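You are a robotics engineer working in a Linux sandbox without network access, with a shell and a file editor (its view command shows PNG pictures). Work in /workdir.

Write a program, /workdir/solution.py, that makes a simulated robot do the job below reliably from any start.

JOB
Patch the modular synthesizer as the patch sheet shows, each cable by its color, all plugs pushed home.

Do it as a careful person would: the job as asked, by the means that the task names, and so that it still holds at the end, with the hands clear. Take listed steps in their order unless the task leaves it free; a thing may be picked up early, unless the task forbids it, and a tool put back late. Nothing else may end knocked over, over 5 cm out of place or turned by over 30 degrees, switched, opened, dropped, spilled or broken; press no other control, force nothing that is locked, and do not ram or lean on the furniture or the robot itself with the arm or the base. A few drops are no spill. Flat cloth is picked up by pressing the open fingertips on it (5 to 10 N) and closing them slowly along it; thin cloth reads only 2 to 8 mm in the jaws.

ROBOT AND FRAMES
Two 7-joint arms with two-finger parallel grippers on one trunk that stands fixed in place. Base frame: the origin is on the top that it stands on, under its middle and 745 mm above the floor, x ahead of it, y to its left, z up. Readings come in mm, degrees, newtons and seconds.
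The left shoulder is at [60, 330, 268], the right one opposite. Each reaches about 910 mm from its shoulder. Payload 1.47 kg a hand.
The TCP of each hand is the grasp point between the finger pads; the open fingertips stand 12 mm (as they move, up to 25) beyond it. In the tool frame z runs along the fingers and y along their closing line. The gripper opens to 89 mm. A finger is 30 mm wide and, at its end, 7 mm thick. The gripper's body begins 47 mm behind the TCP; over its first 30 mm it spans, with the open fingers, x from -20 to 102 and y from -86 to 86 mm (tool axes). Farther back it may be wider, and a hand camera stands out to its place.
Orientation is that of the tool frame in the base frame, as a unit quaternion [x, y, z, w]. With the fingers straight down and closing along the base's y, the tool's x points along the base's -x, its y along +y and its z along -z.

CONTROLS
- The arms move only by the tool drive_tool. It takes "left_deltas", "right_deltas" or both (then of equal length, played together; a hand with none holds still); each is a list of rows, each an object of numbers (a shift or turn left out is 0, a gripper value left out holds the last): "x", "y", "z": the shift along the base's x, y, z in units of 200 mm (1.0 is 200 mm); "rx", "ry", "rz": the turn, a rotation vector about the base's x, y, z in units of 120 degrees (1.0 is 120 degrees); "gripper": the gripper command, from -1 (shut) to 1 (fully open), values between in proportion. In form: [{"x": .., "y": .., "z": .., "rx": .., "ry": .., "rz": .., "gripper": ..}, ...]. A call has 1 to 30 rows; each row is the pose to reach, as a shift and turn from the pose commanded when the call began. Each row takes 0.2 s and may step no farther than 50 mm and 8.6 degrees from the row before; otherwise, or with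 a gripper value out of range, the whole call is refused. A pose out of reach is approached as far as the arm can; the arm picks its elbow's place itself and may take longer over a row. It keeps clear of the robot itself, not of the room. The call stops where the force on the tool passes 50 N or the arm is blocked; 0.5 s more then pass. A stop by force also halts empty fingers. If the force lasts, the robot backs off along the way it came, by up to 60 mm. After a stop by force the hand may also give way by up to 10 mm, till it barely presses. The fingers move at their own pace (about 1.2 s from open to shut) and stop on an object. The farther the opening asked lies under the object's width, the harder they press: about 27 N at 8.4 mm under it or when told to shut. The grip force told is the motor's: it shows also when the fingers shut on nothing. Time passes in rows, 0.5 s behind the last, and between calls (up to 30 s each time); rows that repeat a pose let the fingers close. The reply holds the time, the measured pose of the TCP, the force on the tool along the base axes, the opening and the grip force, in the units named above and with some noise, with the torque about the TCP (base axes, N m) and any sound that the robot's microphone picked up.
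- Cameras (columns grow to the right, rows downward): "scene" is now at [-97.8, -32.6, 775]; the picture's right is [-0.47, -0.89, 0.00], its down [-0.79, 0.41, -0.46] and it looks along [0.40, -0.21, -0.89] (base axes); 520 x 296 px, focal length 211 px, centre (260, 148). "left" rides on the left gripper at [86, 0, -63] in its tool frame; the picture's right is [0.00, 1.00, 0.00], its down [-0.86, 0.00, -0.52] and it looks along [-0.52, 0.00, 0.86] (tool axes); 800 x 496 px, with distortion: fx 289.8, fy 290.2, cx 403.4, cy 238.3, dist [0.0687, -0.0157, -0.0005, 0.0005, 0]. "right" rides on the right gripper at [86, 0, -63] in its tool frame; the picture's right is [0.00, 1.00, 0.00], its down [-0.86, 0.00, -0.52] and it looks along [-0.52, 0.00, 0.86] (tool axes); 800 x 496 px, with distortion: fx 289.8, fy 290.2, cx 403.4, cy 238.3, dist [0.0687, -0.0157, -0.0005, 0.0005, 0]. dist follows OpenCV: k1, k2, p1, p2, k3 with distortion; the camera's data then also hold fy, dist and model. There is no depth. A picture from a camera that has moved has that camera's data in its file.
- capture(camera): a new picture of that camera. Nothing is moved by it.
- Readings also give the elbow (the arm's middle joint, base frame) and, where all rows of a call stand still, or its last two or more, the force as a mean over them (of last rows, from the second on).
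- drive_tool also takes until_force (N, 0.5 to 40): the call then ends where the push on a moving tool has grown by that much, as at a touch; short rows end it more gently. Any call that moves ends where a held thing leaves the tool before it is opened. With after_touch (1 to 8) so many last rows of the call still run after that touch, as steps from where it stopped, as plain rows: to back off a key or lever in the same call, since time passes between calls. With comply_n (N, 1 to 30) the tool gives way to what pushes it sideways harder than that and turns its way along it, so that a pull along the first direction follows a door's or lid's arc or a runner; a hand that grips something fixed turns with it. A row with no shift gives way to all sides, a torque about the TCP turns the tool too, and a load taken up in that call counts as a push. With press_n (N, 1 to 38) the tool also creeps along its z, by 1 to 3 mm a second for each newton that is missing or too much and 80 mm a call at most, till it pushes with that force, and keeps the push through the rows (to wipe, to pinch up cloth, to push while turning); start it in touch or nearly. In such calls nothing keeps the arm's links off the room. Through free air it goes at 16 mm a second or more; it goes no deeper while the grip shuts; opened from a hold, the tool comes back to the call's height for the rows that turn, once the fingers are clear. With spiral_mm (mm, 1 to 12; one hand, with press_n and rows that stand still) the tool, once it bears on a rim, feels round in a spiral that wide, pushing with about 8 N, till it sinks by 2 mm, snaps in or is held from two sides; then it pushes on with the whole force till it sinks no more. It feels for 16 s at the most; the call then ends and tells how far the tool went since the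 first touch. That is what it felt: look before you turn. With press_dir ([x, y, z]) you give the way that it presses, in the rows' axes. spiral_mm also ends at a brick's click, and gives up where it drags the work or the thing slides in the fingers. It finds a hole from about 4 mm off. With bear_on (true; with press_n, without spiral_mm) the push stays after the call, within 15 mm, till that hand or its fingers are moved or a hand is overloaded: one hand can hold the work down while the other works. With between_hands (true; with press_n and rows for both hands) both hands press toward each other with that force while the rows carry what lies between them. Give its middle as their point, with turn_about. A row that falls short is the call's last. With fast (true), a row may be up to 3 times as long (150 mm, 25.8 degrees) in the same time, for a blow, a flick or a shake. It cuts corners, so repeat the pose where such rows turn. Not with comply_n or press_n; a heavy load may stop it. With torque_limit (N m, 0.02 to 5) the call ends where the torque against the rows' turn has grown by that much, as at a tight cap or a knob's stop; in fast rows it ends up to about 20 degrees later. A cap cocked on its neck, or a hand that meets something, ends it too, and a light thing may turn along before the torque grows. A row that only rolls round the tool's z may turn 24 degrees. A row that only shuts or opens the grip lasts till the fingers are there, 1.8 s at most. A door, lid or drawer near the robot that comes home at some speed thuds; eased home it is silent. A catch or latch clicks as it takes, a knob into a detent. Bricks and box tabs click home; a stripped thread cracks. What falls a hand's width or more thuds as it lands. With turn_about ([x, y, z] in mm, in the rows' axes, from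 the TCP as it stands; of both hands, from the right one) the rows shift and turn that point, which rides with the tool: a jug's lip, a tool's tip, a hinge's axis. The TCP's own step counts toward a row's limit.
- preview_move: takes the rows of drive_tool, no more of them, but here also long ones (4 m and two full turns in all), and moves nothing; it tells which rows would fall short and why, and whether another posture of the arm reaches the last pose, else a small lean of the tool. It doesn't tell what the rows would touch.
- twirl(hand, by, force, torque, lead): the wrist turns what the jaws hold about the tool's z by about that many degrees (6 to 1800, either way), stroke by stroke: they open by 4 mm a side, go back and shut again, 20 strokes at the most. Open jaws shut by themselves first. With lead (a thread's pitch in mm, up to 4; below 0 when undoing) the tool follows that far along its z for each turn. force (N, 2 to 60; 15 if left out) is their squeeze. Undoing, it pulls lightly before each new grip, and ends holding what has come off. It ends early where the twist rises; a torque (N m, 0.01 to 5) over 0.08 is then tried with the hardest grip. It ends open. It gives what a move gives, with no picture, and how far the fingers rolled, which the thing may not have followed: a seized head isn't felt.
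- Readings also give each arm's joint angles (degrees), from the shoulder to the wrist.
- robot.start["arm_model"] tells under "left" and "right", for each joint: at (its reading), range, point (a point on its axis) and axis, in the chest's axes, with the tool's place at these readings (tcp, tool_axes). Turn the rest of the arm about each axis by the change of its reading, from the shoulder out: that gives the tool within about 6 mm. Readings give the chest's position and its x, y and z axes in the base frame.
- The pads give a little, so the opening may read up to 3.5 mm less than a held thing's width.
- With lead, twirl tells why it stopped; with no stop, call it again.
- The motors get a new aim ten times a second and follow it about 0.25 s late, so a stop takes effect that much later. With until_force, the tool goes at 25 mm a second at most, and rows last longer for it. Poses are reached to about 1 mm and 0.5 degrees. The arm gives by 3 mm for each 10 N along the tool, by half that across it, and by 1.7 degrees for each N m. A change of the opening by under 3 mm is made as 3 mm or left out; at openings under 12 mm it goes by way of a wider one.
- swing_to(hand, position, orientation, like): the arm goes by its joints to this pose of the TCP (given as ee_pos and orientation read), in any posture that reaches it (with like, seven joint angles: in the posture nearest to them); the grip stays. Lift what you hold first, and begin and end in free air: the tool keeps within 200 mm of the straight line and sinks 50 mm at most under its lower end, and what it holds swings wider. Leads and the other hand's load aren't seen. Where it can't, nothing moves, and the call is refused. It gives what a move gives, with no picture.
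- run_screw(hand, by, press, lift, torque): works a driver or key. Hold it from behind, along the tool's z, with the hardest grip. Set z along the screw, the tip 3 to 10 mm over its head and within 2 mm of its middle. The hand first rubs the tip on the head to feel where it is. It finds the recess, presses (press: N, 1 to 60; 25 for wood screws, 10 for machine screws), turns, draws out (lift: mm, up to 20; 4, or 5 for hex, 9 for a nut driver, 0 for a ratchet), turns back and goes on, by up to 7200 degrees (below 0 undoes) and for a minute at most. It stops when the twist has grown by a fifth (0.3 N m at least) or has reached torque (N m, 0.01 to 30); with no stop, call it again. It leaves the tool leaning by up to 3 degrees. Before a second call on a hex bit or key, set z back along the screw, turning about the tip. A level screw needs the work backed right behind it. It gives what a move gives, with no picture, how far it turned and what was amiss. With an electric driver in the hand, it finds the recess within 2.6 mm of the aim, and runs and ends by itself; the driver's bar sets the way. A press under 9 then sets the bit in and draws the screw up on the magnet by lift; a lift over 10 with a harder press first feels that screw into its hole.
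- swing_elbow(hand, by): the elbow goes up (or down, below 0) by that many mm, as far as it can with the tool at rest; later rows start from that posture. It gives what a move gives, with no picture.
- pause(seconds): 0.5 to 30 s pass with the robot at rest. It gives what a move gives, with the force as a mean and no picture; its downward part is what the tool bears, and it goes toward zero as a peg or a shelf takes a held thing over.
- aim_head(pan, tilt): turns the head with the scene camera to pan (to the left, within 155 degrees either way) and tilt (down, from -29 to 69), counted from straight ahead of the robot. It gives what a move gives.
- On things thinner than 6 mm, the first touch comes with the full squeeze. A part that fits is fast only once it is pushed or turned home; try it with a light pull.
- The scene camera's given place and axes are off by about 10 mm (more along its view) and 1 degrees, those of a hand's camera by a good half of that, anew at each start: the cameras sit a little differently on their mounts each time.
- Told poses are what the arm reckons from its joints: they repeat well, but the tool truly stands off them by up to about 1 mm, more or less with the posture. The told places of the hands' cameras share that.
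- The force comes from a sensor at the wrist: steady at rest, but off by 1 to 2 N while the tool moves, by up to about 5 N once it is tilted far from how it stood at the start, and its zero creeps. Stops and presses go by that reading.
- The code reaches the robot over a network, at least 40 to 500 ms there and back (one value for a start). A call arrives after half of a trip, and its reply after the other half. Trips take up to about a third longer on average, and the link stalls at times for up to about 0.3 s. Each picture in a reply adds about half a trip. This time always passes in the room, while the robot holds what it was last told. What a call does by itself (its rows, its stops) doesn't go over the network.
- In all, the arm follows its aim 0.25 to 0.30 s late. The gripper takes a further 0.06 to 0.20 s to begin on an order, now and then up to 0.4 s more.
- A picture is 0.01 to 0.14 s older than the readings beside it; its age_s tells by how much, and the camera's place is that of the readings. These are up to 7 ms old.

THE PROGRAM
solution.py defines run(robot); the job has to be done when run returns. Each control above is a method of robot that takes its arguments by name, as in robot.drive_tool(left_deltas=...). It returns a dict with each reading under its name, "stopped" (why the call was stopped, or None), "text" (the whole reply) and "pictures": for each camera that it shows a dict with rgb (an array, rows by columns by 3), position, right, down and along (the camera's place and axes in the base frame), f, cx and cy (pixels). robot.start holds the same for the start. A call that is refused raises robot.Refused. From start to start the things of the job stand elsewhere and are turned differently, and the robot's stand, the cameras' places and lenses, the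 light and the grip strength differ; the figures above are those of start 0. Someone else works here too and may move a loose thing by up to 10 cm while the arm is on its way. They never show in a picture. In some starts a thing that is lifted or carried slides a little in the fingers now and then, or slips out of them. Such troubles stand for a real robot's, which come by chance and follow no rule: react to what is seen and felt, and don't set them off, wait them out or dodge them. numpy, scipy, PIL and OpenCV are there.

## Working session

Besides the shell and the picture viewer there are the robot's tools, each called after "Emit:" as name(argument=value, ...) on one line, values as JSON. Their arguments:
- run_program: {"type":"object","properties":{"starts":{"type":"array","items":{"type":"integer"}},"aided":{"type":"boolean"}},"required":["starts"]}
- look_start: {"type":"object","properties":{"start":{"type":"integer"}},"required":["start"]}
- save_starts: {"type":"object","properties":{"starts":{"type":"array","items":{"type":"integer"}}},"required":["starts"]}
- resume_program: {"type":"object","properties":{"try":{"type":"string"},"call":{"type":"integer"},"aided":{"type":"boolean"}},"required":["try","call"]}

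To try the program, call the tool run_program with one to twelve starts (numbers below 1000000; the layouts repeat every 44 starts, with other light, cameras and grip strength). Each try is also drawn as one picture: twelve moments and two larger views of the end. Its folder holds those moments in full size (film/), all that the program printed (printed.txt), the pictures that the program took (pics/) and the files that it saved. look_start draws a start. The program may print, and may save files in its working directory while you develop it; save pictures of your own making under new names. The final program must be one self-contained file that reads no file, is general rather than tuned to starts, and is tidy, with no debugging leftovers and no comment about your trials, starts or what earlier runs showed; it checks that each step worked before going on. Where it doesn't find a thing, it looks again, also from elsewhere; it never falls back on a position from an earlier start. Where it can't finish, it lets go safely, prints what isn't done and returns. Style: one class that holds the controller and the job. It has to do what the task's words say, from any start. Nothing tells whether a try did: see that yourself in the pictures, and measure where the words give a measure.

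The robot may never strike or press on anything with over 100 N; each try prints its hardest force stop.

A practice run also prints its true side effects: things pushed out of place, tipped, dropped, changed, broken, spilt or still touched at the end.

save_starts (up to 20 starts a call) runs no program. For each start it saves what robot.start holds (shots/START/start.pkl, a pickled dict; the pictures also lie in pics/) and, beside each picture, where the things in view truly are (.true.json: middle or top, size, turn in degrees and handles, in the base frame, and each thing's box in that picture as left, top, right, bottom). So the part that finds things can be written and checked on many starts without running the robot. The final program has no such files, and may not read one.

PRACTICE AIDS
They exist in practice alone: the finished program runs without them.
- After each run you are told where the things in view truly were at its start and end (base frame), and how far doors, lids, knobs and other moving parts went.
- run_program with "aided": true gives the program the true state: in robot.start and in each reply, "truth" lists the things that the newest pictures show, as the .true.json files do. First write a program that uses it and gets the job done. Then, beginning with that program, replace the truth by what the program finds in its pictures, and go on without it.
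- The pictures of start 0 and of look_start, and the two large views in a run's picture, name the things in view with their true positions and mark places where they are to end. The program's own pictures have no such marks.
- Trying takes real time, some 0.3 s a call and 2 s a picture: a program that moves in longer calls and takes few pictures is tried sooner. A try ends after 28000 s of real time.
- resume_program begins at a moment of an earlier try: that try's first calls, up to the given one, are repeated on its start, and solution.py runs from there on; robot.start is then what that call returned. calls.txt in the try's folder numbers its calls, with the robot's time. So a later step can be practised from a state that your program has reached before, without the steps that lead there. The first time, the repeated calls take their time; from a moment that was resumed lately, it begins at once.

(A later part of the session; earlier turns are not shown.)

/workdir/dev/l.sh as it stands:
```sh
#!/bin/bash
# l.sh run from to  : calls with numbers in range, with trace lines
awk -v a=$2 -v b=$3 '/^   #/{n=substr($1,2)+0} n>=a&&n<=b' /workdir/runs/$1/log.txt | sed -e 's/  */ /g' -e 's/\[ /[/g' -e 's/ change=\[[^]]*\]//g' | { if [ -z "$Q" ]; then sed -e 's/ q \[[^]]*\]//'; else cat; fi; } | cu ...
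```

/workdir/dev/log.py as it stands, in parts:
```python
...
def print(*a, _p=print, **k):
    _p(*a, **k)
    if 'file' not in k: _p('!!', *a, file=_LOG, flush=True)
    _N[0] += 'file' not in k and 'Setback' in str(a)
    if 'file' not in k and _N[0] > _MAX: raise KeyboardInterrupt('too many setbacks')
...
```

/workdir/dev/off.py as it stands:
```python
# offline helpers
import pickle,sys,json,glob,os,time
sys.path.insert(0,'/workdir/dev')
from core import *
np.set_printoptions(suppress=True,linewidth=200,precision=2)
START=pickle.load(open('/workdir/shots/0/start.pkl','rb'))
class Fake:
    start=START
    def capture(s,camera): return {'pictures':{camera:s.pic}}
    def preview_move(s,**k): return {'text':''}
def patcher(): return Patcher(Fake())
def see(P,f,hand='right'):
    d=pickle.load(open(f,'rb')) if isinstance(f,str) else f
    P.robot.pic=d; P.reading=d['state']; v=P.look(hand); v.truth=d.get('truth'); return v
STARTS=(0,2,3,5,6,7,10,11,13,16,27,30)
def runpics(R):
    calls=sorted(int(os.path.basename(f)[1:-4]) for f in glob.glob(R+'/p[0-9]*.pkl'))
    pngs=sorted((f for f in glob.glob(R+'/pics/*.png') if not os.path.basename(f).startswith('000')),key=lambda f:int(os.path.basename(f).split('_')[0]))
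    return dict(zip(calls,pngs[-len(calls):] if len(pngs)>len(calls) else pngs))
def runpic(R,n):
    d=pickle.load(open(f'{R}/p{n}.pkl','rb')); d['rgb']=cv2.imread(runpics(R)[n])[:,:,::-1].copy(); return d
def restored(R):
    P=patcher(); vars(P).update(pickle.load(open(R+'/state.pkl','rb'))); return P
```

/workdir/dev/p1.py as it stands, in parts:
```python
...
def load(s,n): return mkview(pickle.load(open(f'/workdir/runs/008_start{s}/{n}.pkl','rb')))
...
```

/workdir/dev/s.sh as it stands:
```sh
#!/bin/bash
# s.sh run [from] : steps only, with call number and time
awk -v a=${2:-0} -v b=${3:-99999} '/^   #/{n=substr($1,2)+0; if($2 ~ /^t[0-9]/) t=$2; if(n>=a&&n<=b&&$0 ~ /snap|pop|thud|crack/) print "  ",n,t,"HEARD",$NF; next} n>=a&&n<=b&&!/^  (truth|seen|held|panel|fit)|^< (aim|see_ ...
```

View /workdir/runs/016_start5/film.png

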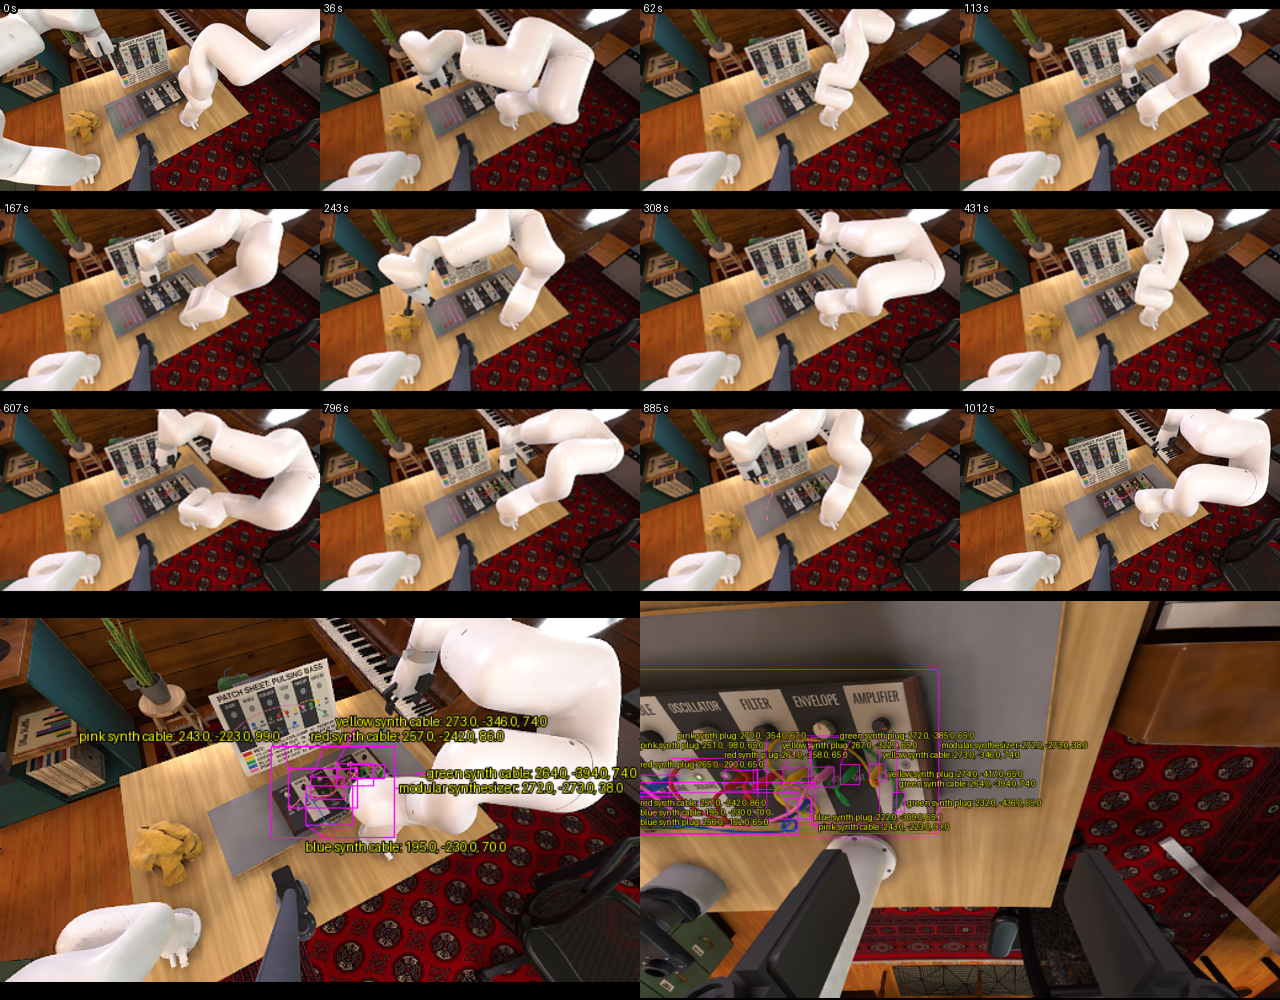

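```bash
cd /workdir && for r in 2 5; do echo == $r; dev/s.sh 016_start$r | grep -v "plan_station\|> advance" | cut -c1-140; done
```

```text
== 2
29 t46 < pick_out ({blue [161.3 -656. 14. ] [-0.999, 0.039, -0.0] 3 q0.99}, {blue [162.6 -622.1 14. ] [-0.999, 0.038, -0.0] 3 q0.98})
29 t46 > take (30, 30, 0, False))
46 t100 > plug_in (13)
62 t123 < pick_out ({blue [213.3 -463.6 59.8] [-0.937, -0.35, 0.0] 3 q0.96})
62 t123 > take (30, 30, 0, False))
76 t165 > plug_in (2)
83 t181 > push_home (2)
 89 t188 HEARD snap
96 t194 < is_seated True
96 t194 > push_home (13)
 108 t208 HEARD snap
113 t213 < is_seated True
126 t228 < pick_out ({red [184.9 37.2 14. ] [-0.999, 0.039, -0.0] 3 q0.94}, {red [183.7 3.4 14. ] [-0.999, 0.039, -0.0] 3 q0.94})
126 t228 > take (30, 30, 0, False))
143 t283 > plug_in (6)
159 t304 < pick_out ({red [210.5 -463.9 59.8] [-0.933, 0.359, 0.0] 3 q0.89})
159 t304 > take (30, 30, 0, False))
173 t346 > plug_in (5)
180 t357 > push_home (5)
 187 t364 HEARD snap
194 t370 < is_seated True
194 t370 > push_home (6)
 205 t383 HEARD snap
212 t390 < is_seated True
225 t408 < pick_out ({yellow [165.7 -554.1 14. ] [-0.999, 0.038, -0.0] 3 q0.95}, {yellow [164.1 -588. 14. ] [-0.999, 0.037, -0.0] 3 q0.92})
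225 t408 > take (30, 30, 0, False))
242 t464 > plug_in (10)
258 t485 < pick_out ({yellow [201.6 -605.7 14. ] [-0.92, -0.392, -0.0] 3 q0.93})
258 t485 > take (40, 29, 0, False))
272 t528 > plug_in (7)
279 t548 > push_home (7)
 284 t554 HEARD snap
292 t561 < is_seated True
292 t561 > push_home (10)
 304 t576 HEARD snap
309 t580 < is_seated True
322 t597 < pick_out ({green [186.9 105. 14. ] [-0.999, 0.035, -0.0] 3 q0.98}, {green [185.6 71. 14. ] [-0.999, 0.032, -0.0] 3 q0.98})
322 t597 > take (30, 30, 0, False))
339 t654 > plug_in (14)
355 t675 < pick_out ({green [194.9 -637.7 14. ] [-0.434, -0.901, -0.0] 3 q0.98})
355 t675 > take (48, 26, 0, False))
369 t716 > plug_in (9)
376 t733 > push_home (9)
 383 t741 HEARD snap
390 t747 < is_seated True
390 t747 > push_home (14)
393 t752 !! Setback: the right hand didn't get there (stopped in row 5 (right hand): the force on the tool changed by as much as was asked; 
395 t754 > push_home (14)
398 t759 !! Setback: the right hand didn't get there (stopped in row 5 (right hand): the force on the tool changed by as much as was asked; 
400 t761 > draw_out (14)
403 t766 !! Setback: the right hand didn't get there (stopped in row 4 (right hand): the force on the tool changed by as much as was asked; 
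405 t768 > push_home (14)
 415 t780 HEARD snap
422 t786 < is_seated True
435 t801 < pick_out ({pink [183. -30.8 14. ] [-0.999, 0.039, -0.0] 3 q0.94}, {pink [181.8 -64.6 14. ] [-0.999, 0.032, -0.0] 3 q0.94})
435 t801 > take (30, 30, 0, False))
452 t857 > plug_in (0)
468 t877 < pick_out ({pink [225.5 6.1 14. ] [-0.824, 0.566, -0.0] 3 q0.93})
468 t877 > take (30, 30, 0, False))
482 t923 > plug_in (8)
489 t934 > push_home (8)
 495 t940 HEARD snap
502 t946 < is_seated True
502 t946 > push_home (0)
 513 t961 HEARD snap
519 t966 < is_seated True
526 t976 !! All cables are patched and pushed home.
== 5
29 t47 < pick_out ({blue [221.6 -624.1 14. ] [-0.998, -0.069, -0.0] 3 q0.98}, {blue [219.1 -590.2 14. ] [-0.997, -0.071, -0.0] 3 q0.98})
29 t47 > take (30, 30, 0, False))
46 t102 > plug_in (13)
62 t124 < pick_out ({blue [247.7 -423. 59.8] [-0.912, -0.409, 0.0] 3 q0.90})
62 t124 > take (30, 30, 0, False))
76 t165 > plug_in (2)
83 t184 > push_home (2)
 90 t192 HEARD snap
97 t198 < is_seated True
97 t198 > push_home (13)
 106 t211 HEARD snap
113 t218 < is_seated True
126 t234 < pick_out ({red [170.4 67.5 14. ] [-0.998, -0.066, -0.0] 3 q0.97}, {red [173. 33.6 14. ] [-0.998, -0.069, -0.0] 3 q0.96})
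126 t234 > take (30, 30, 0, False))
143 t289 > plug_in (6)
159 t310 < pick_out ({red [250.5 -422.8 59.8] [-0.944, 0.329, -0.0] 3 q0.94})
159 t310 > take (30, 30, 16, False))
173 t352 > plug_in (5)
180 t362 > push_home (5)
 187 t369 HEARD snap
194 t375 < is_seated True
194 t375 > push_home (6)
 209 t392 HEARD snap
216 t399 < is_seated True
229 t418 < pick_out ({yellow [214.9 -522.3 14. ] [-0.998, -0.068, -0.0] 3 q0.95}, {yellow [217.1 -556.1 14. ] [-0.998, -0.069, -0.0] 3 q0.95
229 t418 > take (30, 30, 0, False))
246 t474 > plug_in (10)
262 t504 < pick_out ({yellow [253.4 -568.3 14. ] [-0.874, -0.486, -0.0] 3 q0.96})
262 t504 > take (40, 29, 0, False))
276 t547 > plug_in (7)
283 t566 > push_home (7)
 291 t575 HEARD snap
297 t581 < is_seated True
297 t581 > push_home (10)
 306 t592 HEARD snap
314 t600 < is_seated True
327 t617 < pick_out ({green [168.3 101.1 14. ] [-0.997, -0.071, -0.0] 3 q0.98}, {green [165.4 135. 14. ] [-0.997, -0.073, 0.0] 3 q0.98})
327 t617 > take (30, 30, 0, False))
344 t675 > plug_in (14)
360 t696 < pick_out ({green [274.3 -559.4 14. ] [-0.835, -0.55, -0.0] 3 q0.98})
360 t696 > take (40, 29, -16, False))
374 t739 > plug_in (9)
381 t757 > push_home (9)
 389 t765 HEARD snap
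396 t772 < is_seated True
396 t772 > push_home (14)
399 t777 !! Setback: the right hand didn't get there (stopped in row 5 (right hand): the force on the tool changed by as much as was asked; 
401 t780 > push_home (14)
404 t784 !! Setback: the right hand didn't get there (stopped in row 5 (right hand): the force on the tool changed by as much as was asked; 
406 t787 > draw_out (14)
409 t791 !! Setback: the right hand didn't get there (stopped in row 4 (right hand): the force on the tool changed by as much as was asked; 
411 t793 > push_home (14)
 424 t808 HEARD snap
430 t813 < is_seated True
443 t830 < pick_out ({pink [177.8 -34.1 14. ] [-0.998, -0.067, -0.0] 3 q0.94}, {pink [175.4 -0.3 14. ] [-0.998, -0.062, -0.0] 3 q0.94})
443 t830 > take (30, 30, 0, False))
460 t886 > plug_in (0)
476 t907 < pick_out ({pink [211.5 41.8 14. ] [-0.875, 0.485, -0.0] 3 q0.92})
476 t907 > take (30, 30, 0, False))
490 t954 > plug_in (8)
494 t957 < cover (52, 6)
497 t964 > push_home (8)
 510 t977 HEARD snap
515 t982 < is_seated True
515 t982 > push_home (0)
 525 t996 HEARD snap
532 t1002 < is_seated True
539 t1012 !! All cables are patched and pushed home.
```

```bash
cd /workdir && dev/s.sh 016_start3 | cut -c1-150 | head -150; dev/l.sh 016_start0 421 441
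```

```text
23 t47 < plan_station {tip=-21.0-156.0j way=1.0+0.0j floor=54.80 jack=13 cost=17.76}
23 t47 < plan_station {tip=-21.0-156.0j way=1.0+0.0j floor=54.80 jack=6 cost=3.96}
23 t47 > advance (blue)
23 t47 < plan_station {tip=-21.0-156.0j way=1.0+0.0j floor=54.80 jack=13 cost=17.76}
29 t55 < pick_out ({blue [183.1 -656.3 14. ] [-1.0, 0.019, -0.0] 3 q0.99}, {blue [183.9 -622.3 14. ] [-1.0, 0.02, -0.0] 3 q0.99})
29 t55 > take (30, 30, 0, False))
46 t115 > plug_in (13)
55 t132 > advance (blue, None)
62 t141 < pick_out ({blue [233.5 -458.7 59.8] [-0.935, -0.355, 0.0] 3 q0.95})
62 t141 > take (30, 30, 0, False))
76 t187 > plug_in (2)
83 t200 > push_home (2)
 91 t210 HEARD snap
96 t216 < is_seated True
96 t216 > advance (blue, None)
96 t216 > push_home (13)
 107 t233 HEARD snap
113 t240 < is_seated True
120 t252 < plan_station {tip=-21.0-156.0j way=1.0+0.0j floor=54.80 jack=6 cost=3.96}
120 t252 < plan_station {tip=-12.0+30.0j way=1.0+0.0j floor=54.80 jack=9 cost=11.22}
120 t252 > advance (red)
120 t252 < plan_station {tip=-21.0-156.0j way=1.0+0.0j floor=54.80 jack=6 cost=3.96}
126 t260 < pick_out ({red [202.2 37.6 14. ] [-1.0, 0.019, -0.0] 3 q0.96}, {red [201.8 3.9 14. ] [-1.0, 0.026, -0.0] 3 q0.96})
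126 t260 > take (30, 30, 0, False))
143 t320 > plug_in (6)
152 t348 > advance (red, None)
159 t357 > note_empty (6)
159 t357 < pick_out ({red [265.7 -330.8 59.8] [0.599, 0.801, 0.0] 3 q0.94}, {red [232.9 -464. 59.8] [-0.941, 0.338, 0.0] 3 q0.87})
159 t357 > advance (red, None)
165 t369 < plan_station {tip=-21.0-96.0j way=1.0+0.0j floor=54.80 jack=5 cost=15.19}
171 t377 < pick_out ({red [266. -330.7 59.8] [0.603, 0.797, 0.0] 3 q0.92}, {red [232.9 -463.8 59.8] [-0.944, 0.33, 0.0] 3 q0.90})
171 t377 > take (30, 30, 0, False))
188 t437 > plug_in (5)
192 t442 < cover (196, 58)
192 t442 > rake ([259.5 -294.7 54.5], -1.28, 0)
201 t458 < cover (143, 0)
206 t469 > advance (red, None)
213 t478 < pick_out ({red [253.4 -418.1 59.8] [0.947, -0.322, 0.0] 3 q0.81})
219 t491 < plan_station {tip=-21.0-150.0j way=1.0+0.0j floor=54.80 jack=6 cost=24.07}
219 t491 > draw_out (5)
225 t505 > note_empty (5)
230 t533 > plug_in (6)
234 t538 < cover (34, 0)
239 t549 > advance (red, None)
246 t558 < pick_out ({red [258.9 -473.3 59.8] [0.946, -0.323, 0.0] 3 q0.73})
252 t570 < plan_station {tip=-3.0-150.0j way=1.0+0.0j floor=54.80 jack=6 cost=34.92}
252 t570 > draw_out (6)
258 t585 > note_empty (6)
263 t613 > plug_in (6)
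267 t618 < cover (65, 10)
272 t636 > advance (red, None)
279 t644 < pick_out ({red [272.9 -483.8 59.8] [0.45, -0.893, 0.0] 3 q0.88})
285 t656 < plan_station {tip=-21.0-108.0j way=1.0+0.0j floor=54.80 jack=5 cost=38.87}
285 t656 > draw_out (6)
291 t672 > note_empty (6)
296 t700 > plug_in (5)
300 t705 < cover (128, 33)
300 t705 > rake ([259.3 -295. 54.5], -1.28, 0)
309 t718 < cover (129, 31)
309 t718 > rake ([258.8 -294.8 54.5], -1.28, 1)
318 t732 < cover (126, 27)
318 t732 > rake ([259.1 -294.8 54.5], -1.28, 2)
327 t746 < cover (140, 39)
327 t746 > rake ([259.3 -294.8 54.5], -1.28, 3)
336 t761 < cover (139, 38)
341 t773 > advance (red, None)
348 t782 < pick_out ({red [272.5 -439.6 59.8] [0.646, -0.764, 0.0] 3 q0.90})
354 t795 < plan_station {tip=-21.0-90.0j way=1.0+0.0j floor=54.80 jack=5 cost=40.68}
354 t795 > draw_out (5)
360 t810 > note_empty (5)
365 t837 > plug_in (5)
374 t859 > advance (red, None)
381 t868 < pick_out ({red [269.7 -423.2 59.8] [0.504, -0.864, 0.0] 3 q0.93})
387 t881 < plan_station {tip=-30.0-168.0j way=1.0+0.0j floor=54.80 jack=6 cost=24.70}
387 t881 > draw_out (5)
393 t896 > note_empty (5)
398 t924 > plug_in (6)
407 t954 > advance (red, None)
414 t963 < pick_out ({red [266.3 -493.5 62.2] [0.601, -0.758, 0.252] 3 q0.89})
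420 t976 < plan_station {tip=-48.0-144.0j way=1.0+0.0j floor=54.80 jack=5 cost=5.96}
420 t976 > draw_out (6)
426 t991 > note_empty (6)
431 t1019 > plug_in (5)
440 t1042 > advance (red, None)
447 t1051 < pick_out ({red [235.7 -475.4 59.8] [-0.026, -1.0, -0.0] 3 q0.86})
447 t1051 > take (30, 30, -16, False))
460 t1093 > plug_in (6)
464 t1097 < cover (87, 33)
464 t1097 > rake ([258.7 -326.7 54.5], -1.28, 0)
473 t1110 < cover (14, 0)
483 t1146 > push_home (6)
 491 t1156 HEARD snap
498 t1164 < is_seated True
505 t1176 < plan_station {tip=-21.0+84.0j way=1.0+0.0j floor=54.80 jack=9 cost=41.07}
505 t1176 < plan_station {tip=-30.0-312.0j way=1.0+0.0j floor=9.00 jack=10 cost=5.00}
505 t1176 > advance (yellow)
505 t1176 < plan_station {tip=-30.0-312.0j way=1.0+0.0j floor=9.00 jack=10 cost=5.00}
511 t1187 < pick_out ({yellow [186.6 -554.3 14. ] [-1.0, 0.004, 0.0] 3 q0.95}, {yellow [185.7 -588.3 14. ] [-1.0, 0.02, -0.0] 3 q0.93})
511 t1187 > take (30, 30, 0, False))
528 t1248 > plug_in (10)
537 t1264 > advance (yellow, None)
544 t1273 < pick_out ({yellow [224.3 -606.6 14. ] [-0.909, -0.417, -0.0] 3 q0.91})
544 t1273 > take (40, 29, 0, False))
558 t1320 > plug_in (7)
565 t1331 > push_home (7)
 573 t1342 HEARD snap
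579 t1348 < is_seated True
579 t1348 > advance (yellow, None)
579 t1348 > push_home (10)
 588 t1363 HEARD snap
595 t1371 < is_seated True
602 t1382 < plan_station {tip=-48.0-318.0j way=1.0+0.0j floor=9.00 jack=14 cost=3.20}
602 t1382 < plan_station {tip=-21.0+330.0j way=1.0+0.0j floor=9.00 jack=0 cost=0.00}
602 t1382 > advance (green)
602 t1382 < plan_station {tip=-48.0-318.0j way=1.0+0.0j floor=9.00 jack=14 cost=3.20}
608 t1392 < pick_out ({green [202.9 105.7 14. ] [-1.0, 0.016, -0.0] 3 q0.98}, {green [202.6 71.9 14. ] [-1.0, 0.022, -0.0] 3 q0.98})
608 t1392 > take (30, 30, 0, False))
610 t1398 ABORT time
 #421 t776 r4 [276.9 -412. 155.9] [1.8 27.5 -0. ] F [-0.3 0.1 0.3] o 18.9 
 #422 t777 r1 [280.1 -412.2 149.6] [1.6 35.2 0. ] F [-0.1 0.3 0.4] o 18.9 
 #423 PIC 75 right
 fit {colour=green front=[254.5 -412.3 55. ] axis=[-0.0, -0.001, -1.0] views=1 quality=0.98157316}
< is_seated True
 truth [([254.0, -414.0, 65.0], -65.0, 1), ([211.0, -463.0, 71.0], 56.0, 1)]
> advance (green, None)
> push_home (14)
 #424 t778 r1 [280.2 -412.2 149.5] [1.6 35.2 0. ] F [-0.2 0.1 0.4] o 24.0 
 #425 t780 r4 [245. -461.6 157.7] [1.7 27.9 -0.2] F [-0.3 0. 0.4] o 24.0 
 #426 t782 r5 [244.6 -461.8 127. ] [2. 28.6 0. ] F [-2.3 -0.6 2.9] o 24.0 {'until_force': 6} STOP 5 the force on the tool changed by as much as was asked; the commanded pose now lies on the row's line
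!! Setback: the right hand didn't get there (stopped in row 5 (right hand): the force on the tool changed by as much as was asked; the commanded pose now lies on the row's line, as far along as the to
> release ()
 #427 t783 r1 [245.9 -461.3 127.6] [1.8 28.2 -0.2] F [-2.1 -0.7 2.3] o 18.9 
 #428 t784 r2 [245.9 -461.2 183.9] [1.7 27.9 0.2] F [-0.2 -0.1 0.3] o 18.9 
> advance (green, None)
> push_home (14)
 #429 t786 r1 [245.9 -461.2 183.9] [1.7 28. 0.3] F [-0.4 -0.1 0.4] o 24.0 
 #430 t787 r3 [245.5 -461. 157.7] [1.8 28.2 -0.2] F [-0.3 0.3 0.6] o 24.0 
 #431 t789 r5 [244.9 -461.6 121. ] [2.1 28. 0.3] F [-2.2 -1.6 2.9] o 24.0 {'until_force': 6} STOP 5 the force on the tool changed by as much as was asked; the commanded pose now lies on the row's line
!! Setback: the right hand didn't get there (stopped in row 5 (right hand): the force on the tool changed by as much as was asked; the commanded pose now lies on the row's line, as far along as the to
> release ()
 #432 t790 r1 [245.2 -461.6 121. ] [1.6 28.1 0.3] F [-2.6 -1.5 3.1] o 18.9 
 #433 t792 r2 [245.9 -461.2 183.9] [1.8 27.7 -0.4] F [-0.3 -0.2 0.6] o 18.9 
> advance (green, None)
> draw_out (14)
 #434 t792 r1 [245.8 -461.3 184.9] [1.8 27.8 -0.3] F [-0.2 -0.1 0.5] o 24.0 
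 #435 t794 r4 [245.7 -461.9 136.8] [1.8 28.2 0.4] F [-0.2 0. 0.6] o 24.0 
 #436 t796 r5 [245.7 -461.2 115.4] [1.6 28.1 -0.1] F [-2. -0.6 4. ] o 23.6 {'until_force': 6} STOP 4 the force on the tool changed by as much as was asked; the commanded pose now lies on the row's lin
!! Setback: the right hand didn't get there (stopped in row 4 (right hand): the force on the tool changed by as much as was asked; the commanded pose now lies on the row's line, as far along as the to
> release ()
 #437 t797 r1 [245.7 -460.8 114.9] [1.7 28.1 0.1] F [-1.4 1.5 4.1] o 19.2 
 #438 t798 r2 [245. -461. 184.1] [1.5 27.9 -0.1] F [-0.3 0.2 0.4] o 18.9 
> advance (green, None)
> push_home (14)
 #439 t799 r1 [245.7 -461. 184.7] [1.6 28. -0.1] F [-0.3 0.1 0.6] o 24.0 
 #440 t800 r3 [245.5 -460.9 157.5] [1.5 28.1 -0.1] F [0. -0.4 0.5] o 24.0 
 #441 t803 r5 [246.4 -461.8 116. ] [2.1 28. -0.1] F [-1.7 -0.2 4.7] o 23.6 {'until_force': 6} STOP 5 the force on the tool changed by as much as was asked; the commanded pose now lies on the row's lin
!! Setback: the right hand didn't get there (stopped in row 5 (right hand): the force on the tool changed by as much as was asked; the commanded pose now lies on the row's line, as far along as the to
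ABORT too many setbacks
```

```bash
cd /workdir && dev/l.sh 016_start5 489 516; python3 - <<'E'
import pickle,glob,re
for R,c in (('016_start5','pink'),('016_start3','blue'),('016_start3','red')):
    print(R,c); last=None
    for f in sorted(glob.glob(f'runs/{R}/p*.pkl'),key=lambda f:int(re.findall(r'p(\d+)\.pkl',f)[0])):
        d=pickle.load(open(f,'rb'))
        t=[(t['centre'],t['yaw'],t['tilt']) for t in d['truth'] or [] if t['name']==c+' synth plug' and 62<t['centre'][2]<75]
        if t and t!=last and (c!='red' or int(re.findall(r'p(\d+)\.pkl',f)[0])<165): print(f.split('/')[-1],t)
        last=t or last
E
```

```text
 #489 t952 r22 [363.9 -218.5 219.3] [4.2 4.9 0.1] F [1. -0.2 -1. ] o 9.7 
 #490 t954 r9 [352.3 -348.4 165. ] [4.3 18.3 -0.2] F [0.6 -0.2 -0.8] o 9.7 
> plug_in (8)
 #491 t956 r5 [288.3 -331.2 153.9] [4.3 18. 0.3] F [0.7 -0.2 -1.1] o 9.7 
 #492 PIC 89 right
 #493 t957 r3 [289.6 -353. 122.6] [3.8 29.8 -0.1] F [0.3 0.1 -1.1] o 9.7 
 #494 PIC 90 right
< see_held {colour=pink front=[268.1 -355.8 94.3] axis=[0.001, -0.009, -1.0] views=1 quality=0.88994527}
 truth [([269.0, -355.0, 104.0], -111.0, 1)]
< aim [268. -354.1 54.7]
< cover (52, 6)
 #495 t959 r3 [288.8 -352.8 100.9] [4.4 29.9 0.1] F [0.1 0.3 -0.7] o 9.7 
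 #496 t963 r3 [291.1 -351.5 88.3] [3.8 30.9 -0.1] F [0.2 0.5 -0.4] o 9.7 {'press_n': 9, 'press_dir': [0, 0, -1], 'spiral_mm': 4} STOP 3 it sank and bears again, or is held from two sides; the commande
 #497 t964 r1 [291.1 -351.4 88.3] [3.7 30.9 -0.3] F [0.3 0.2 -1.1] o 19.6 
> push_home (8)
 #498 t966 r5 [279.8 -353.6 112.4] [4. 28.1 0.3] F [0.5 0.1 -0.8] o 19.6 {'until_force': 6} 
 #499 t967 r1 [279.9 -353.6 112.3] [4.4 28.2 0.2] F [0.5 0.2 -1. ] o 6.4 
 #500 t968 r1 [280.1 -353.6 112.2] [4.5 28.1 0.2] F [-0.3 0.2 2.2] o 6.4 
 #501 t969 r1 [280.1 -353.7 112.2] [4.4 28.4 0.2] F [-0.9 -0.2 7.6] o 6.4 
 #502 t970 r1 [280.6 -353.4 111.9] [4.4 28.4 0. ] F [-1.4 0.1 13. ] o 6.4 
 #503 t971 r1 [281.5 -352.9 111.2] [4.4 28.5 0.1] F [-2.9 0.3 18.5] o 6.4 
 #504 t972 r1 [281.5 -353.1 110.6] [4.4 28.5 0.2] F [-2.9 1.4 21.9] o 6.4 
 #505 t972 r1 [281.7 -353.1 109.6] [4.4 28.6 0.2] F [-4.1 1.3 26. ] o 6.4 
 #506 t973 r1 [281.8 -353. 109.3] [4.4 28.5 0. ] F [-4.3 0.3 30.5] o 6.4 
 #507 t974 r1 [281.8 -353. 107.8] [4.4 28.4 0.2] F [-2.7 1.3 31.2] o 6.8 
 #508 t975 r1 [282.1 -352.9 106. ] [4.4 28.4 0. ] F [-2.9 -0.5 31.6] o 7.3 
 #509 t976 r1 [282.4 -353. 104. ] [4.4 28.3 0.2] F [-2.2 0.9 30.2] o 7.3 
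 #510 t977 r1 [282.2 -352.8 103.2] [4.4 28.3 0. ] F [-2.1 -0.4 34. ] o 7.7 snap
 #511 t978 r1 [280.4 -352.8 104.1] [4.5 27.7 0.2] F [2.5 0. 10.1] o 7.7 
 #512 t979 r1 [280.3 -352.8 104.1] [4.5 27.7 0.2] F [0.3 0. -0.7] o 19.1 
 #513 t981 r4 [288. -352.2 151.2] [4.1 27.8 0.2] F [0.5 0.1 -1.2] o 19.1 
 #514 t982 r1 [293.5 -351.8 150.4] [4.2 35.1 0. ] F [0.1 0. -1.1] o 19.1 
 #515 PIC 91 right
 fit {colour=pink front=[267.9 -353.9 56.5] axis=[-0.0, 0.003, -1.0] views=1 quality=0.9786333}
< is_seated True
 truth [([270.0, -354.0, 67.0], -112.0, 1)]
> advance (pink, None)
> push_home (0)
 #516 t983 r1 [293.2 -351.7 150. ] [4.3 35.1 0. ] F [0.3 0. -1.1] o 24.4 
016_start5 pink
p472.pkl [([250.0, -98.0, 71.0], 103.0, 2)]
p515.pkl [([270.0, -354.0, 67.0], -112.0, 1)]
p532.pkl [([251.0, -98.0, 65.0], 102.0, 1)]
p535.pkl [([251.0, -98.0, 65.0], 102.0, 1), ([270.0, -354.0, 67.0], -112.0, 0)]
016_start3 blue
p58.pkl [([214.0, -341.0, 71.0], 97.0, 1)]
p78.pkl [([214.0, -341.0, 71.0], 98.0, 0)]
p96.pkl [([262.0, -199.0, 66.0], -82.0, 1), ([214.0, -341.0, 71.0], 98.0, 0)]
p113.pkl [([262.0, -198.0, 66.0], -82.0, 0), ([213.0, -341.0, 65.0], 99.0, 1)]
p124.pkl [([262.0, -198.0, 66.0], -82.0, 0)]
p145.pkl [([261.0, -198.0, 66.0], -82.0, 0), ([214.0, -341.0, 65.0], 100.0, 0)]
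p155.pkl [([262.0, -198.0, 66.0], -82.0, 0), ([214.0, -341.0, 65.0], 100.0, 0)]
p159.pkl [([214.0, -341.0, 65.0], 100.0, 0)]
p161.pkl [([262.0, -198.0, 66.0], -82.0, 0), ([214.0, -341.0, 65.0], 100.0, 0)]
p190.pkl [([262.0, -198.0, 66.0], -83.0, 0), ([214.0, -341.0, 65.0], 101.0, 0)]
p209.pkl [([262.0, -198.0, 66.0], -83.0, 0), ([214.0, -341.0, 65.0], 102.0, 0)]
p242.pkl [([262.0, -198.0, 66.0], -83.0, 0), ([214.0, -341.0, 65.0], 103.0, 0)]
p246.pkl [([214.0, -341.0, 65.0], 103.0, 0)]
p248.pkl [([262.0, -198.0, 66.0], -83.0, 0), ([214.0, -341.0, 65.0], 103.0, 0)]
p275.pkl [([262.0, -198.0, 66.0], -83.0, 0), ([214.0, -341.0, 65.0], 104.0, 0)]
p279.pkl [([214.0, -341.0, 65.0], 104.0, 0)]
p281.pkl [([262.0, -198.0, 66.0], -83.0, 0), ([214.0, -341.0, 65.0], 104.0, 0)]
p298.pkl [([262.0, -198.0, 66.0], -83.0, 0), ([214.0, -341.0, 65.0], 105.0, 0)]
p325.pkl [([262.0, -198.0, 66.0], -84.0, 0), ([214.0, -341.0, 65.0], 106.0, 0)]
p367.pkl [([262.0, -198.0, 66.0], -84.0, 0), ([214.0, -341.0, 65.0], 107.0, 0)]
p400.pkl [([262.0, -198.0, 66.0], -84.0, 0), ([214.0, -341.0, 65.0], 108.0, 0)]
p410.pkl [([262.0, -198.0, 66.0], -84.0, 0), ([214.0, -341.0, 65.0], 109.0, 0)]
p414.pkl [([214.0, -341.0, 65.0], 109.0, 0)]
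p416.pkl [([262.0, -198.0, 66.0], -84.0, 0), ([214.0, -341.0, 65.0], 109.0, 0)]
p433.pkl [([262.0, -198.0, 66.0], -84.0, 0), ([214.0, -341.0, 65.0], 110.0, 0)]
p447.pkl [([214.0, -341.0, 65.0], 110.0, 0)]
p462.pkl [([262.0, -198.0, 66.0], -84.0, 0), ([214.0, -341.0, 65.0], 111.0, 0)]
p478.pkl [([262.0, -198.0, 66.0], -85.0, 0), ([214.0, -341.0, 65.0], 112.0, 0)]
p509.pkl [([214.0, -341.0, 65.0], 112.0, 0)]
p530.pkl [([214.0, -341.0, 65.0], 113.0, 0)]
p560.pkl [([262.0, -198.0, 66.0], -85.0, 0), ([214.0, -341.0, 65.0], 114.0, 0)]
p595.pkl [([214.0, -341.0, 65.0], 115.0, 0)]
p598.pkl [([262.0, -198.0, 66.0], -85.0, 0), ([214.0, -341.0, 65.0], 115.0, 0)]
p606.pkl [([262.0, -198.0, 66.0], -85.0, 0)]
016_start3 red
```

```bash
cd /workdir && dev/l.sh 016_start3 142 160; dev/l.sh 016_start0 76 102
```

```text
 #142 t318 r22 [427.8 -417. 229.9] [-1.4 -0. -0.1] F [0.2 -0.3 0.3] o 9.1 
 #143 t320 r4 [428.3 -376.2 199.1] [-1.3 -0.1 0.1] F [-0.3 -0.4 0.7] o 9.1 
> plug_in (6)
 #144 t323 r11 [279.4 -347.4 154.5] [-1.4 18.1 0. ] F [0.2 -0.4 0.2] o 9.1 
 #145 PIC 32 right
 #146 t325 r3 [281.4 -327.5 122.9] [-1.2 29.9 0. ] F [0. -0.2 0.1] o 9.1 
 #147 PIC 33 right
< see_held {colour=red front=[259.1 -328.3 92.6] axis=[-0.0, 0.002, -1.0] views=1 quality=0.9011827}
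 truth [([260.0, -327.0, 103.0], 98.0, 8), ([242.0, -464.0, 59.0], -113.0, 90)]
< aim [259.4 -326.8 54.5]
< cover (0, 0)
 #148 t327 r3 [281.4 -327.2 103.1] [-1.1 29.8 0.2] F [0. -0.3 0.4] o 9.1 
 #149 t343 r3 [276.5 -330.1 88.8] [-2.8 30.7 -0.2] F [-0.3 -0.5 1. ] o 9.5 {'press_n': 9, 'press_dir': [0, 0, -1], 'spiral_mm': 4} STOP 3 it sank and bears again, or is held from two sides; the comman
 #150 t345 r1 [276.6 -330.1 88.8] [-2.8 30.7 -0.2] F [-0.2 -0.5 0.5] o 19.8 
 #151 t346 r1 [276.6 -330.1 88.8] [-2.8 30.7 -0.2] F [-0.3 -0.6 0.4] o 19.8 
 #152 t348 r4 [289.2 -330.2 140.8] [-2.8 30.6 -0.2] F [-0.1 -0.3 0.4] o 19.8 
> advance (red, None)
 #153 t350 r8 [296.9 -393.2 185.2] [0. -0.3 0. ] F [-0.5 -0.2 0.2] o 19.8 
 #154 t352 r1 [296.7 -393.1 184.8] [0. -0.2 -0.1] F [-0.3 -0.2 0.2] o 88.9 
 #155 PIC 34 right
 #156 t354 r4 [341.6 -458.5 199.7] [0. 0.3 0.2] F [-0.3 -0.2 0.2] o 88.9 
 #157 PIC 35 right
 #158 t357 r5 [293.1 -521.9 184.8] [0.1 -0.1 -0.1] F [-0.3 -0.4 0.2] o 88.9 
 #159 PIC 36 right
> note_empty (6)
< pick_out ({colour=red front=[265.7 -330.8 59.8] axis=[0.599, 0.801, 0.0] views=3 quality=0.9415937}, {colour=red front=[232.9 -464. 59.8] axis=[-0.941, 0.338, 0.0] views=3 quality=0.8707741})
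 truth [([259.0, -338.0, 59.0], 145.0, 89), ([241.0, -467.0, 59.0], -110.0, 90)]
> advance (red, None)
 #160 t362 r5 [293.4 -562.5 270.2] [0.1 -0.1 -0.1] F [-0.1 -0.3 0.3] o 88.9 
 #76 t166 r11 [177.3 -190.3 165.4] [2.2 29.9 0.4] F [0. 0.1 0.1] o 9.5 
> plug_in (2)
 #77 t168 r7 [270.7 -208.6 153.5] [1.5 17.9 0. ] F [0. 0.1 0. ] o 9.5 
 #78 PIC 21 right
 #79 t169 r3 [268.5 -188.1 123. ] [1.8 30.1 0.1] F [0.2 0. -0.5] o 9.5 
 #80 PIC 22 right
< see_held {colour=blue front=[246.9 -187.6 91.9] axis=[-0.002, 0.002, -1.0] views=1 quality=0.94923925}
 truth [([248.0, -189.0, 102.0], -82.0, 1), ([207.0, -336.0, 71.0], 82.0, 0)]
< aim [247.2 -189.3 54.6]
< cover (0, 0)
 #81 t171 r3 [268.4 -188.9 103.9] [1.8 30.1 0.1] F [0.3 -0.4 0.1] o 9.5 
 #82 t174 r3 [269.5 -189.2 91.9] [1.7 31.4 -0.4] F [0.7 0.1 -1.2] o 9.5 {'press_n': 9, 'press_dir': [0, 0, -1], 'spiral_mm': 4} STOP 3 it sank and bears again, or is held from two sides; the commanded
 #83 t175 r1 [269.5 -188.9 93. ] [1.7 31.4 -0.4] F [0.2 -0.1 0.1] o 19.6 
> push_home (2)
 #84 t177 r4 [259.1 -189. 112. ] [1.8 28.2 -0. ] F [-0.1 -0.2 0.1] o 19.6 {'until_force': 6} 
 #85 t178 r1 [259.2 -189. 112. ] [1.8 28.1 0.1] F [0. 0.2 0. ] o 6.8 
 #86 t179 r1 [259.4 -188.9 111.9] [1.8 28.3 0.1] F [-0.9 -0.5 5.8] o 6.8 
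 #87 t180 r1 [260.5 -188.5 111.8] [1.8 28.4 -0. ] F [-1.8 -1.7 11.2] o 6.8 
 #88 t181 r1 [260.6 -188.5 111.7] [1.8 28.3 0.1] F [-1.5 -1.5 14.1] o 6.8 
 #89 t182 r1 [261.3 -188.3 111.5] [1.8 28.4 0.1] F [-1.8 -1.7 19.1] o 6.8 
 #90 t183 r1 [261.7 -188.1 111.3] [1.8 28.3 0.2] F [-1.9 -1.8 24.4] o 6.8 
 #91 t184 r1 [262. -188.3 110.8] [1.8 28.4 0.2] F [-2.6 -1.5 29.1] o 6.8 
 #92 t184 r1 [262.3 -188.3 108.9] [1.8 28.3 0.2] F [-1.8 -2.3 29.4] o 7.1 
 #93 t185 r1 [262.5 -188.4 108. ] [2. 28.3 0.3] F [-1.4 -1.2 30.2] o 7.1 
 #94 t186 r1 [262.3 -188.7 107.4] [2. 28.3 0.3] F [-1.9 -1.4 33.5] o 7.7 
 #95 t187 r1 [262.5 -188.8 106.7] [1.9 28.4 0.4] F [-2.1 -3. 39.5] o 7.7 
 #96 t188 r1 [260.3 -189.9 106.7] [1.9 27.9 0.3] F [1.4 0.6 11.9] o 7.7 
 #97 t190 r1 [260.2 -190. 106.8] [1.7 28. 0.3] F [0. -0.1 -0.1] o 19.6 
 #98 t191 r4 [268.7 -190.9 154.1] [1.7 27.9 0.3] F [0.2 0. 0. ] o 19.6 
 #99 t192 r1 [273.6 -188. 149.7] [1.8 35. -0.3] F [0.6 0. 0. ] o 19.6 
 #100 PIC 23 right
 fit {colour=blue front=[247.6 -189.1 60. ] axis=[0.0, 0.0, -1.0] views=1 quality=0.9322611}
< is_seated False
 truth [([247.0, -190.0, 71.0], -80.0, 1), ([207.0, -336.0, 71.0], 83.0, 0)]
!! Setback: the plug in WOBBLE SINE isn't home.
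> release ()
 #101 t193 r1 [273.5 -187.8 149.7] [2. 35. -0.1] F [0.4 0. 0.1] o 19.6 
 #102 t194 r1 [272.8 -188.6 185.9] [2. 34.9 -0.1] F [0.3 0. 0.3] o 19.6 
> advance (blue, None)
> push_home (13)
```

```bash
cd /workdir && dev/l.sh 016_start3 126 143; dev/l.sh 016_start3 171 188; cat dev/v.py
```

```text
 #126 PIC 30 right
< pick_out ({colour=red front=[202.2 37.6 14. ] axis=[-1.0, 0.019, -0.0] views=3 quality=0.9668377}, {colour=red front=[201.8 3.9 14. ] axis=[-1.0, 0.026, -0.0] views=3 quality=0.96111566})
 truth [([212.0, 38.0, 14.0], -92.0, 90), ([211.0, 4.0, 14.0], -91.0, 90)]
> take ({colour=red front=[202.2 37.6 14. ] axis=[-1.0, 0.019, -0.0] views=3 quality=0.9668377}, (30, 30, 0, False))
 #128 t265 r1 [308.1 75.7 184.3] [0. -0.1 -0.3] F [0.3 -0.1 -0.1] o 32.3 
 #129 t271 r22 [268.8 51.7 230.3] [141.7 0. 0. ] F [0.2 0. 0.2] o 32.3 
 #130 t275 r16 [231.7 37.1 69.9] [178.7 -60. 0.6] F [0.6 0.2 0.6] o 32.3 
 #131 PIC 31 right
 fit {colour=red front=[201.2 37.1 14. ] axis=[-1.0, 0.025, 0.0] views=1 quality=0.99033445}
 fit {colour=red front=[235.6 36.3 14. ] axis=[1.0, -0.021, 0.0] views=1 quality=0.81326467}
 #132 t277 r1 [231.7 37. 70.4] [178.6 -59.8 0.5] F [0.7 0.7 0.8] o 19.4 
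 #133 t278 r2 [231.7 36.5 46.8] [178.6 -60.3 0.2] F [0.7 0.6 1.1] o 19.4 
 #134 t281 r11 [232. 36.7 34.6] [178.5 -60.3 0.1] F [1.2 0.4 2. ] o 19.4 {'until_force': 3.0} STOP 11 the force on the tool changed by as much as was asked; the commanded pose now lies on the row's li
 #135 t282 r1 [231.8 36.7 34.6] [178.5 -60.3 0.1] F [1.1 0.6 1.9] o 19.4 
 #136 t284 r1 [231.7 36.5 35.4] [178.6 -60.2 -0.4] F [0.9 0.3 3.2] o 9.1 
 #137 t286 r4 [231.8 35.8 64.8] [178.6 -60.2 -0.4] F [0.6 0.4 0.7] o 9.1 
 held {colour=red front=[-4. -0. 37.5] axis=[0.498, -0.0, 0.867]}
> lay_out ([201.8 3.9 14. ], {tip=-21.0-156.0j way=1.0+0.0j floor=54.80 jack=6 cost=3.96})
 #138 t304 r13 [229.2 4.5 505.1] [178.6 0.3 0.2] F [0.1 0. 0. ] o 9.1 {'until_force': 7} 
 #139 t309 r22 [281.6 -428.9 505.7] [13.7 -0.1 -0.1] F [-0.2 0. 0. ] o 9.5 
 #140 t311 r2 [286.8 -467.3 505. ] [-1. 0. 0.] F [0. -0.3 0.1] o 9.5 
 #141 t312 r5 [285.9 -468. 446.2] [-1.4 -0. -0.1] F [0.1 -0.1 -0.1] o 9.1 
 #142 t318 r22 [427.8 -417. 229.9] [-1.4 -0. -0.1] F [0.2 -0.3 0.3] o 9.1 
 #143 t320 r4 [428.3 -376.2 199.1] [-1.3 -0.1 0.1] F [-0.3 -0.4 0.7] o 9.1 
> plug_in (6)
 #171 PIC 42 right
< pick_out ({colour=red front=[266. -330.7 59.8] axis=[0.603, 0.797, 0.0] views=3 quality=0.92427737}, {colour=red front=[232.9 -463.8 59.8] axis=[-0.944, 0.33, 0.0] views=3 quality=0.906723})
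 truth [([259.0, -338.0, 59.0], 145.0, 89), ([241.0, -467.0, 59.0], -110.0, 90)]
> take ({colour=red front=[232.9 -463.8 59.8] axis=[-0.944, 0.33, 0.0] views=3 quality=0.906723}, (30, 30, 0, False))
 #173 t383 r1 [296. -434.1 185.1] [-0.1 0.2 0.1] F [-0.5 -0.3 0.5] o 32.3 
 #174 t388 r22 [275.9 -457.4 230.1] [-140.2 -0. 0.1] F [-0.4 -0.7 0. ] o 32.3 
 #175 t393 r19 [261. -473.4 115.5] [160.1 -60.2 0.4] F [0.3 0.6 1.2] o 32.3 
 #176 PIC 43 right
 fit {colour=red front=[231. -464.7 59.8] axis=[-0.941, 0.338, 0.0] views=1 quality=0.9718286}
 fit {colour=red front=[263.6 -476.4 59.8] axis=[0.943, -0.333, 0.0] views=1 quality=0.81303126}
 #177 t395 r1 [261.2 -473.3 116.2] [160. -60. 0.5] F [0.4 0.2 1.1] o 19.4 
 #178 t397 r2 [259.5 -475.2 92. ] [160.9 -60. -0.5] F [0.7 0.3 1.1] o 19.4 
 #179 t400 r10 [259.2 -475.6 79.9] [160.7 -60. -0.4] F [0.3 0.5 1.5] o 19.4 {'until_force': 3.0} STOP 10 the force on the tool changed by as much as was asked; the commanded pose now lies on the row's
 #180 t401 r1 [259. -475.6 80.7] [160.7 -59.9 -0.5] F [0.5 0.5 0.6] o 19.4 
 #181 t402 r1 [259. -475.5 80.6] [160. -60. 0.5] F [0.2 0.4 1.1] o 9.5 
 #182 t404 r3 [258.1 -475.1 110.5] [159.9 -60. 0.4] F [0.3 0.3 0.9] o 9.5 
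 held {colour=red front=[-4.1 0. 37. ] axis=[0.5, 0.0, 0.866]}
> lay_out ([266. -330.7 59.8], {tip=-21.0-96.0j way=1.0+0.0j floor=54.80 jack=5 cost=15.19})
 #183 t422 r11 [266.8 -330.5 505.2] [160.1 -0.4 -0.1] F [-0.3 -0.2 0. ] o 9.5 {'until_force': 7} 
 #184 t427 r22 [284.8 -393.5 504.9] [-38.1 0.4 -0.3] F [-0.2 0. -0.7] o 9.5 
 #185 t429 r5 [286.8 -407.8 504.7] [-1.1 -0.3 0.3] F [0.2 -0.2 -0.2] o 9.5 
 #186 t431 r5 [287.6 -407.6 446.5] [-1.3 -0.1 -0.2] F [-0.3 -0.3 -0.2] o 9.5 
 #187 t436 r22 [429.6 -362.6 218.5] [-1.3 0.3 -0. ] F [-0.4 -0.3 0.1] o 9.5 
 #188 t437 r2 [428.3 -343.3 200.1] [-1.4 -0.1 -0.2] F [-0.4 -0.1 0. ] o 9.5 
> plug_in (5)
# python3 dev/v.py cols scale[:x0,y0,x1,y1] run n n n [run n n]
from off import *
cols=int(sys.argv[1]); a=sys.argv[2].split(':'); sc=float(a[0]); box=[int(x) for x in a[1].split(',')] if len(a)>1 else [0,0,800,496]
ims=[]
for x in sys.argv[3:]:
    if not x.isdigit(): R='/workdir/runs/'+x; M=runpics(R); continue
    im=cv2.imread(M[int(x)])[::-1,::-1][box[1]:box[3],box[0]:box[2]]
    im=cv2.resize((255*(im/255.)**.8).astype(np.uint8),None,fx=sc,fy=sc,interpolation=cv2.INTER_AREA if sc<1 else cv2.INTER_CUBIC)
    cv2.putText(im,R.split('start')[-1]+' #'+x,(5,15),0,0.5,(0,255,255),1); ims.append(im)
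while len(ims)%cols: ims.append(ims[0]*0)
cv2.imwrite('/workdir/tmp/m.png',np.vstack([np.hstack(ims[i:i+cols]) for i in range(0,len(ims),cols)]))
```

```bash
cd /workdir && python3 dev/v.py 2 1.6:200,60,600,400 016_start5 492 494 515 539
```

```text
(no output)
```

View /workdir/tmp/m.png

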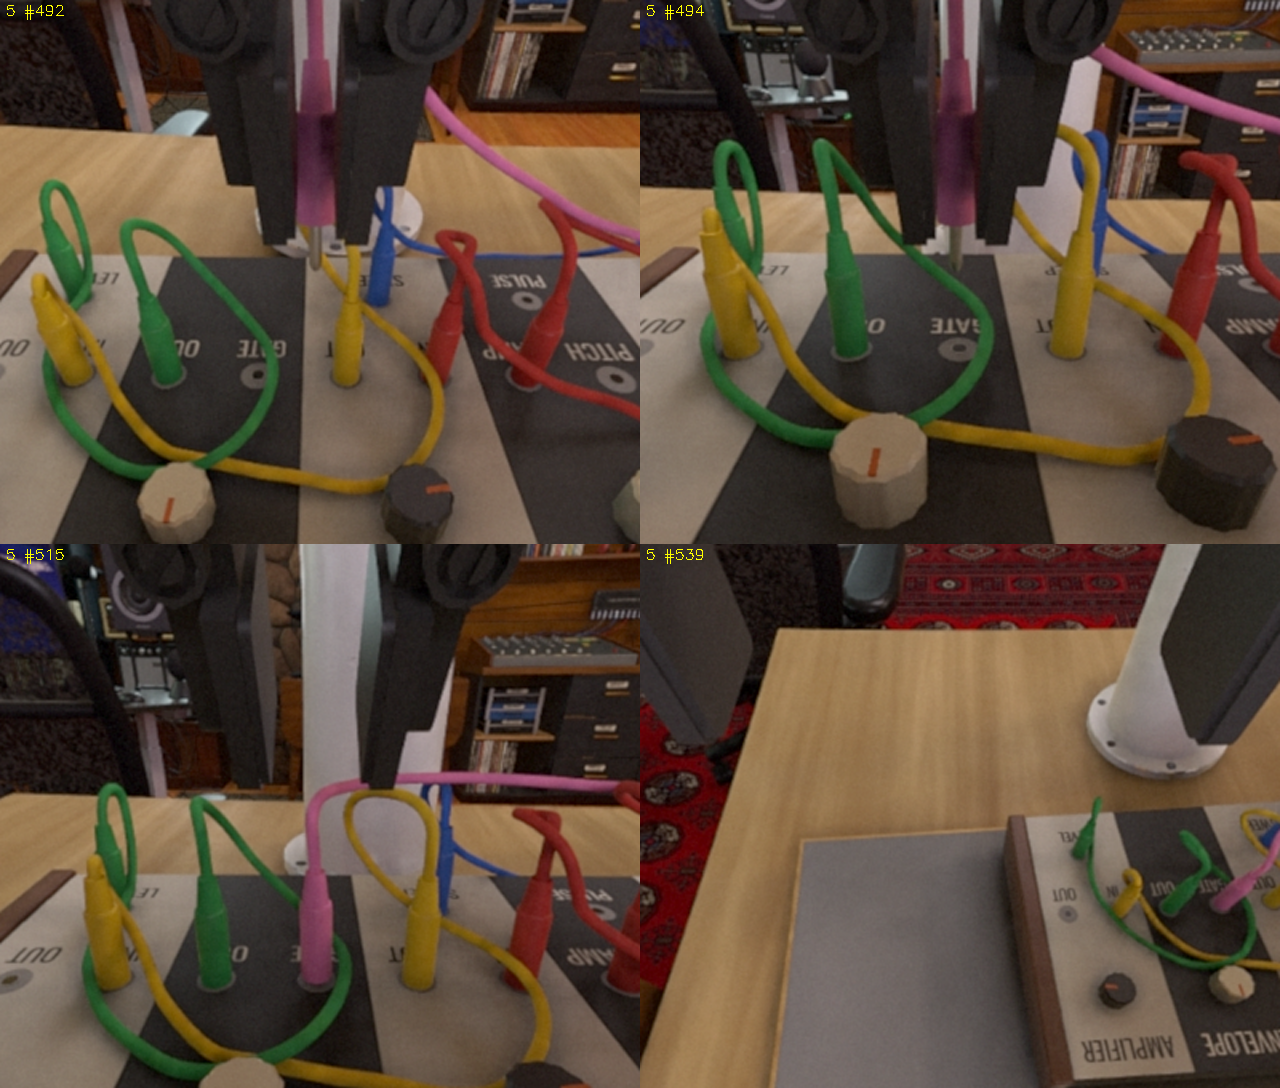

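```bash
cd /workdir && grep -n "PIC" runs/016_start3/log.txt | awk '{print $2}' | tr -d '#' | tr '\n' ' '; python3 dev/v.py 3 0.8:130,100,670,496 016_start3 159 169 190 211 244 277 346 379 412
```

```text
3 5 9 11 13 15 17 19 21 23 25 27 29 34 48 50 58 60 62 67 78 80 96 113 116 118 120 122 124 126 131 145 147 155 157 159 161 163 165 167 169 171 176 190 192 199 201 209 211 213 215 217 219 232 234 242 244 246 248 250 252 265 267 275 277 279 281 283 285 298 300 307 309 316 318 325 327 334 336 344 346 348 350 352 354 367 369 377 379 381 383 385 387 400 402 410 412 414 416 418 420 433 435 443 445 447 452 462 464 471 473 478 480 498 501 503 505 507 509 511 516 530 532 540 542 544 549 560 562 579 595 598 600 602 604 606 608 
```

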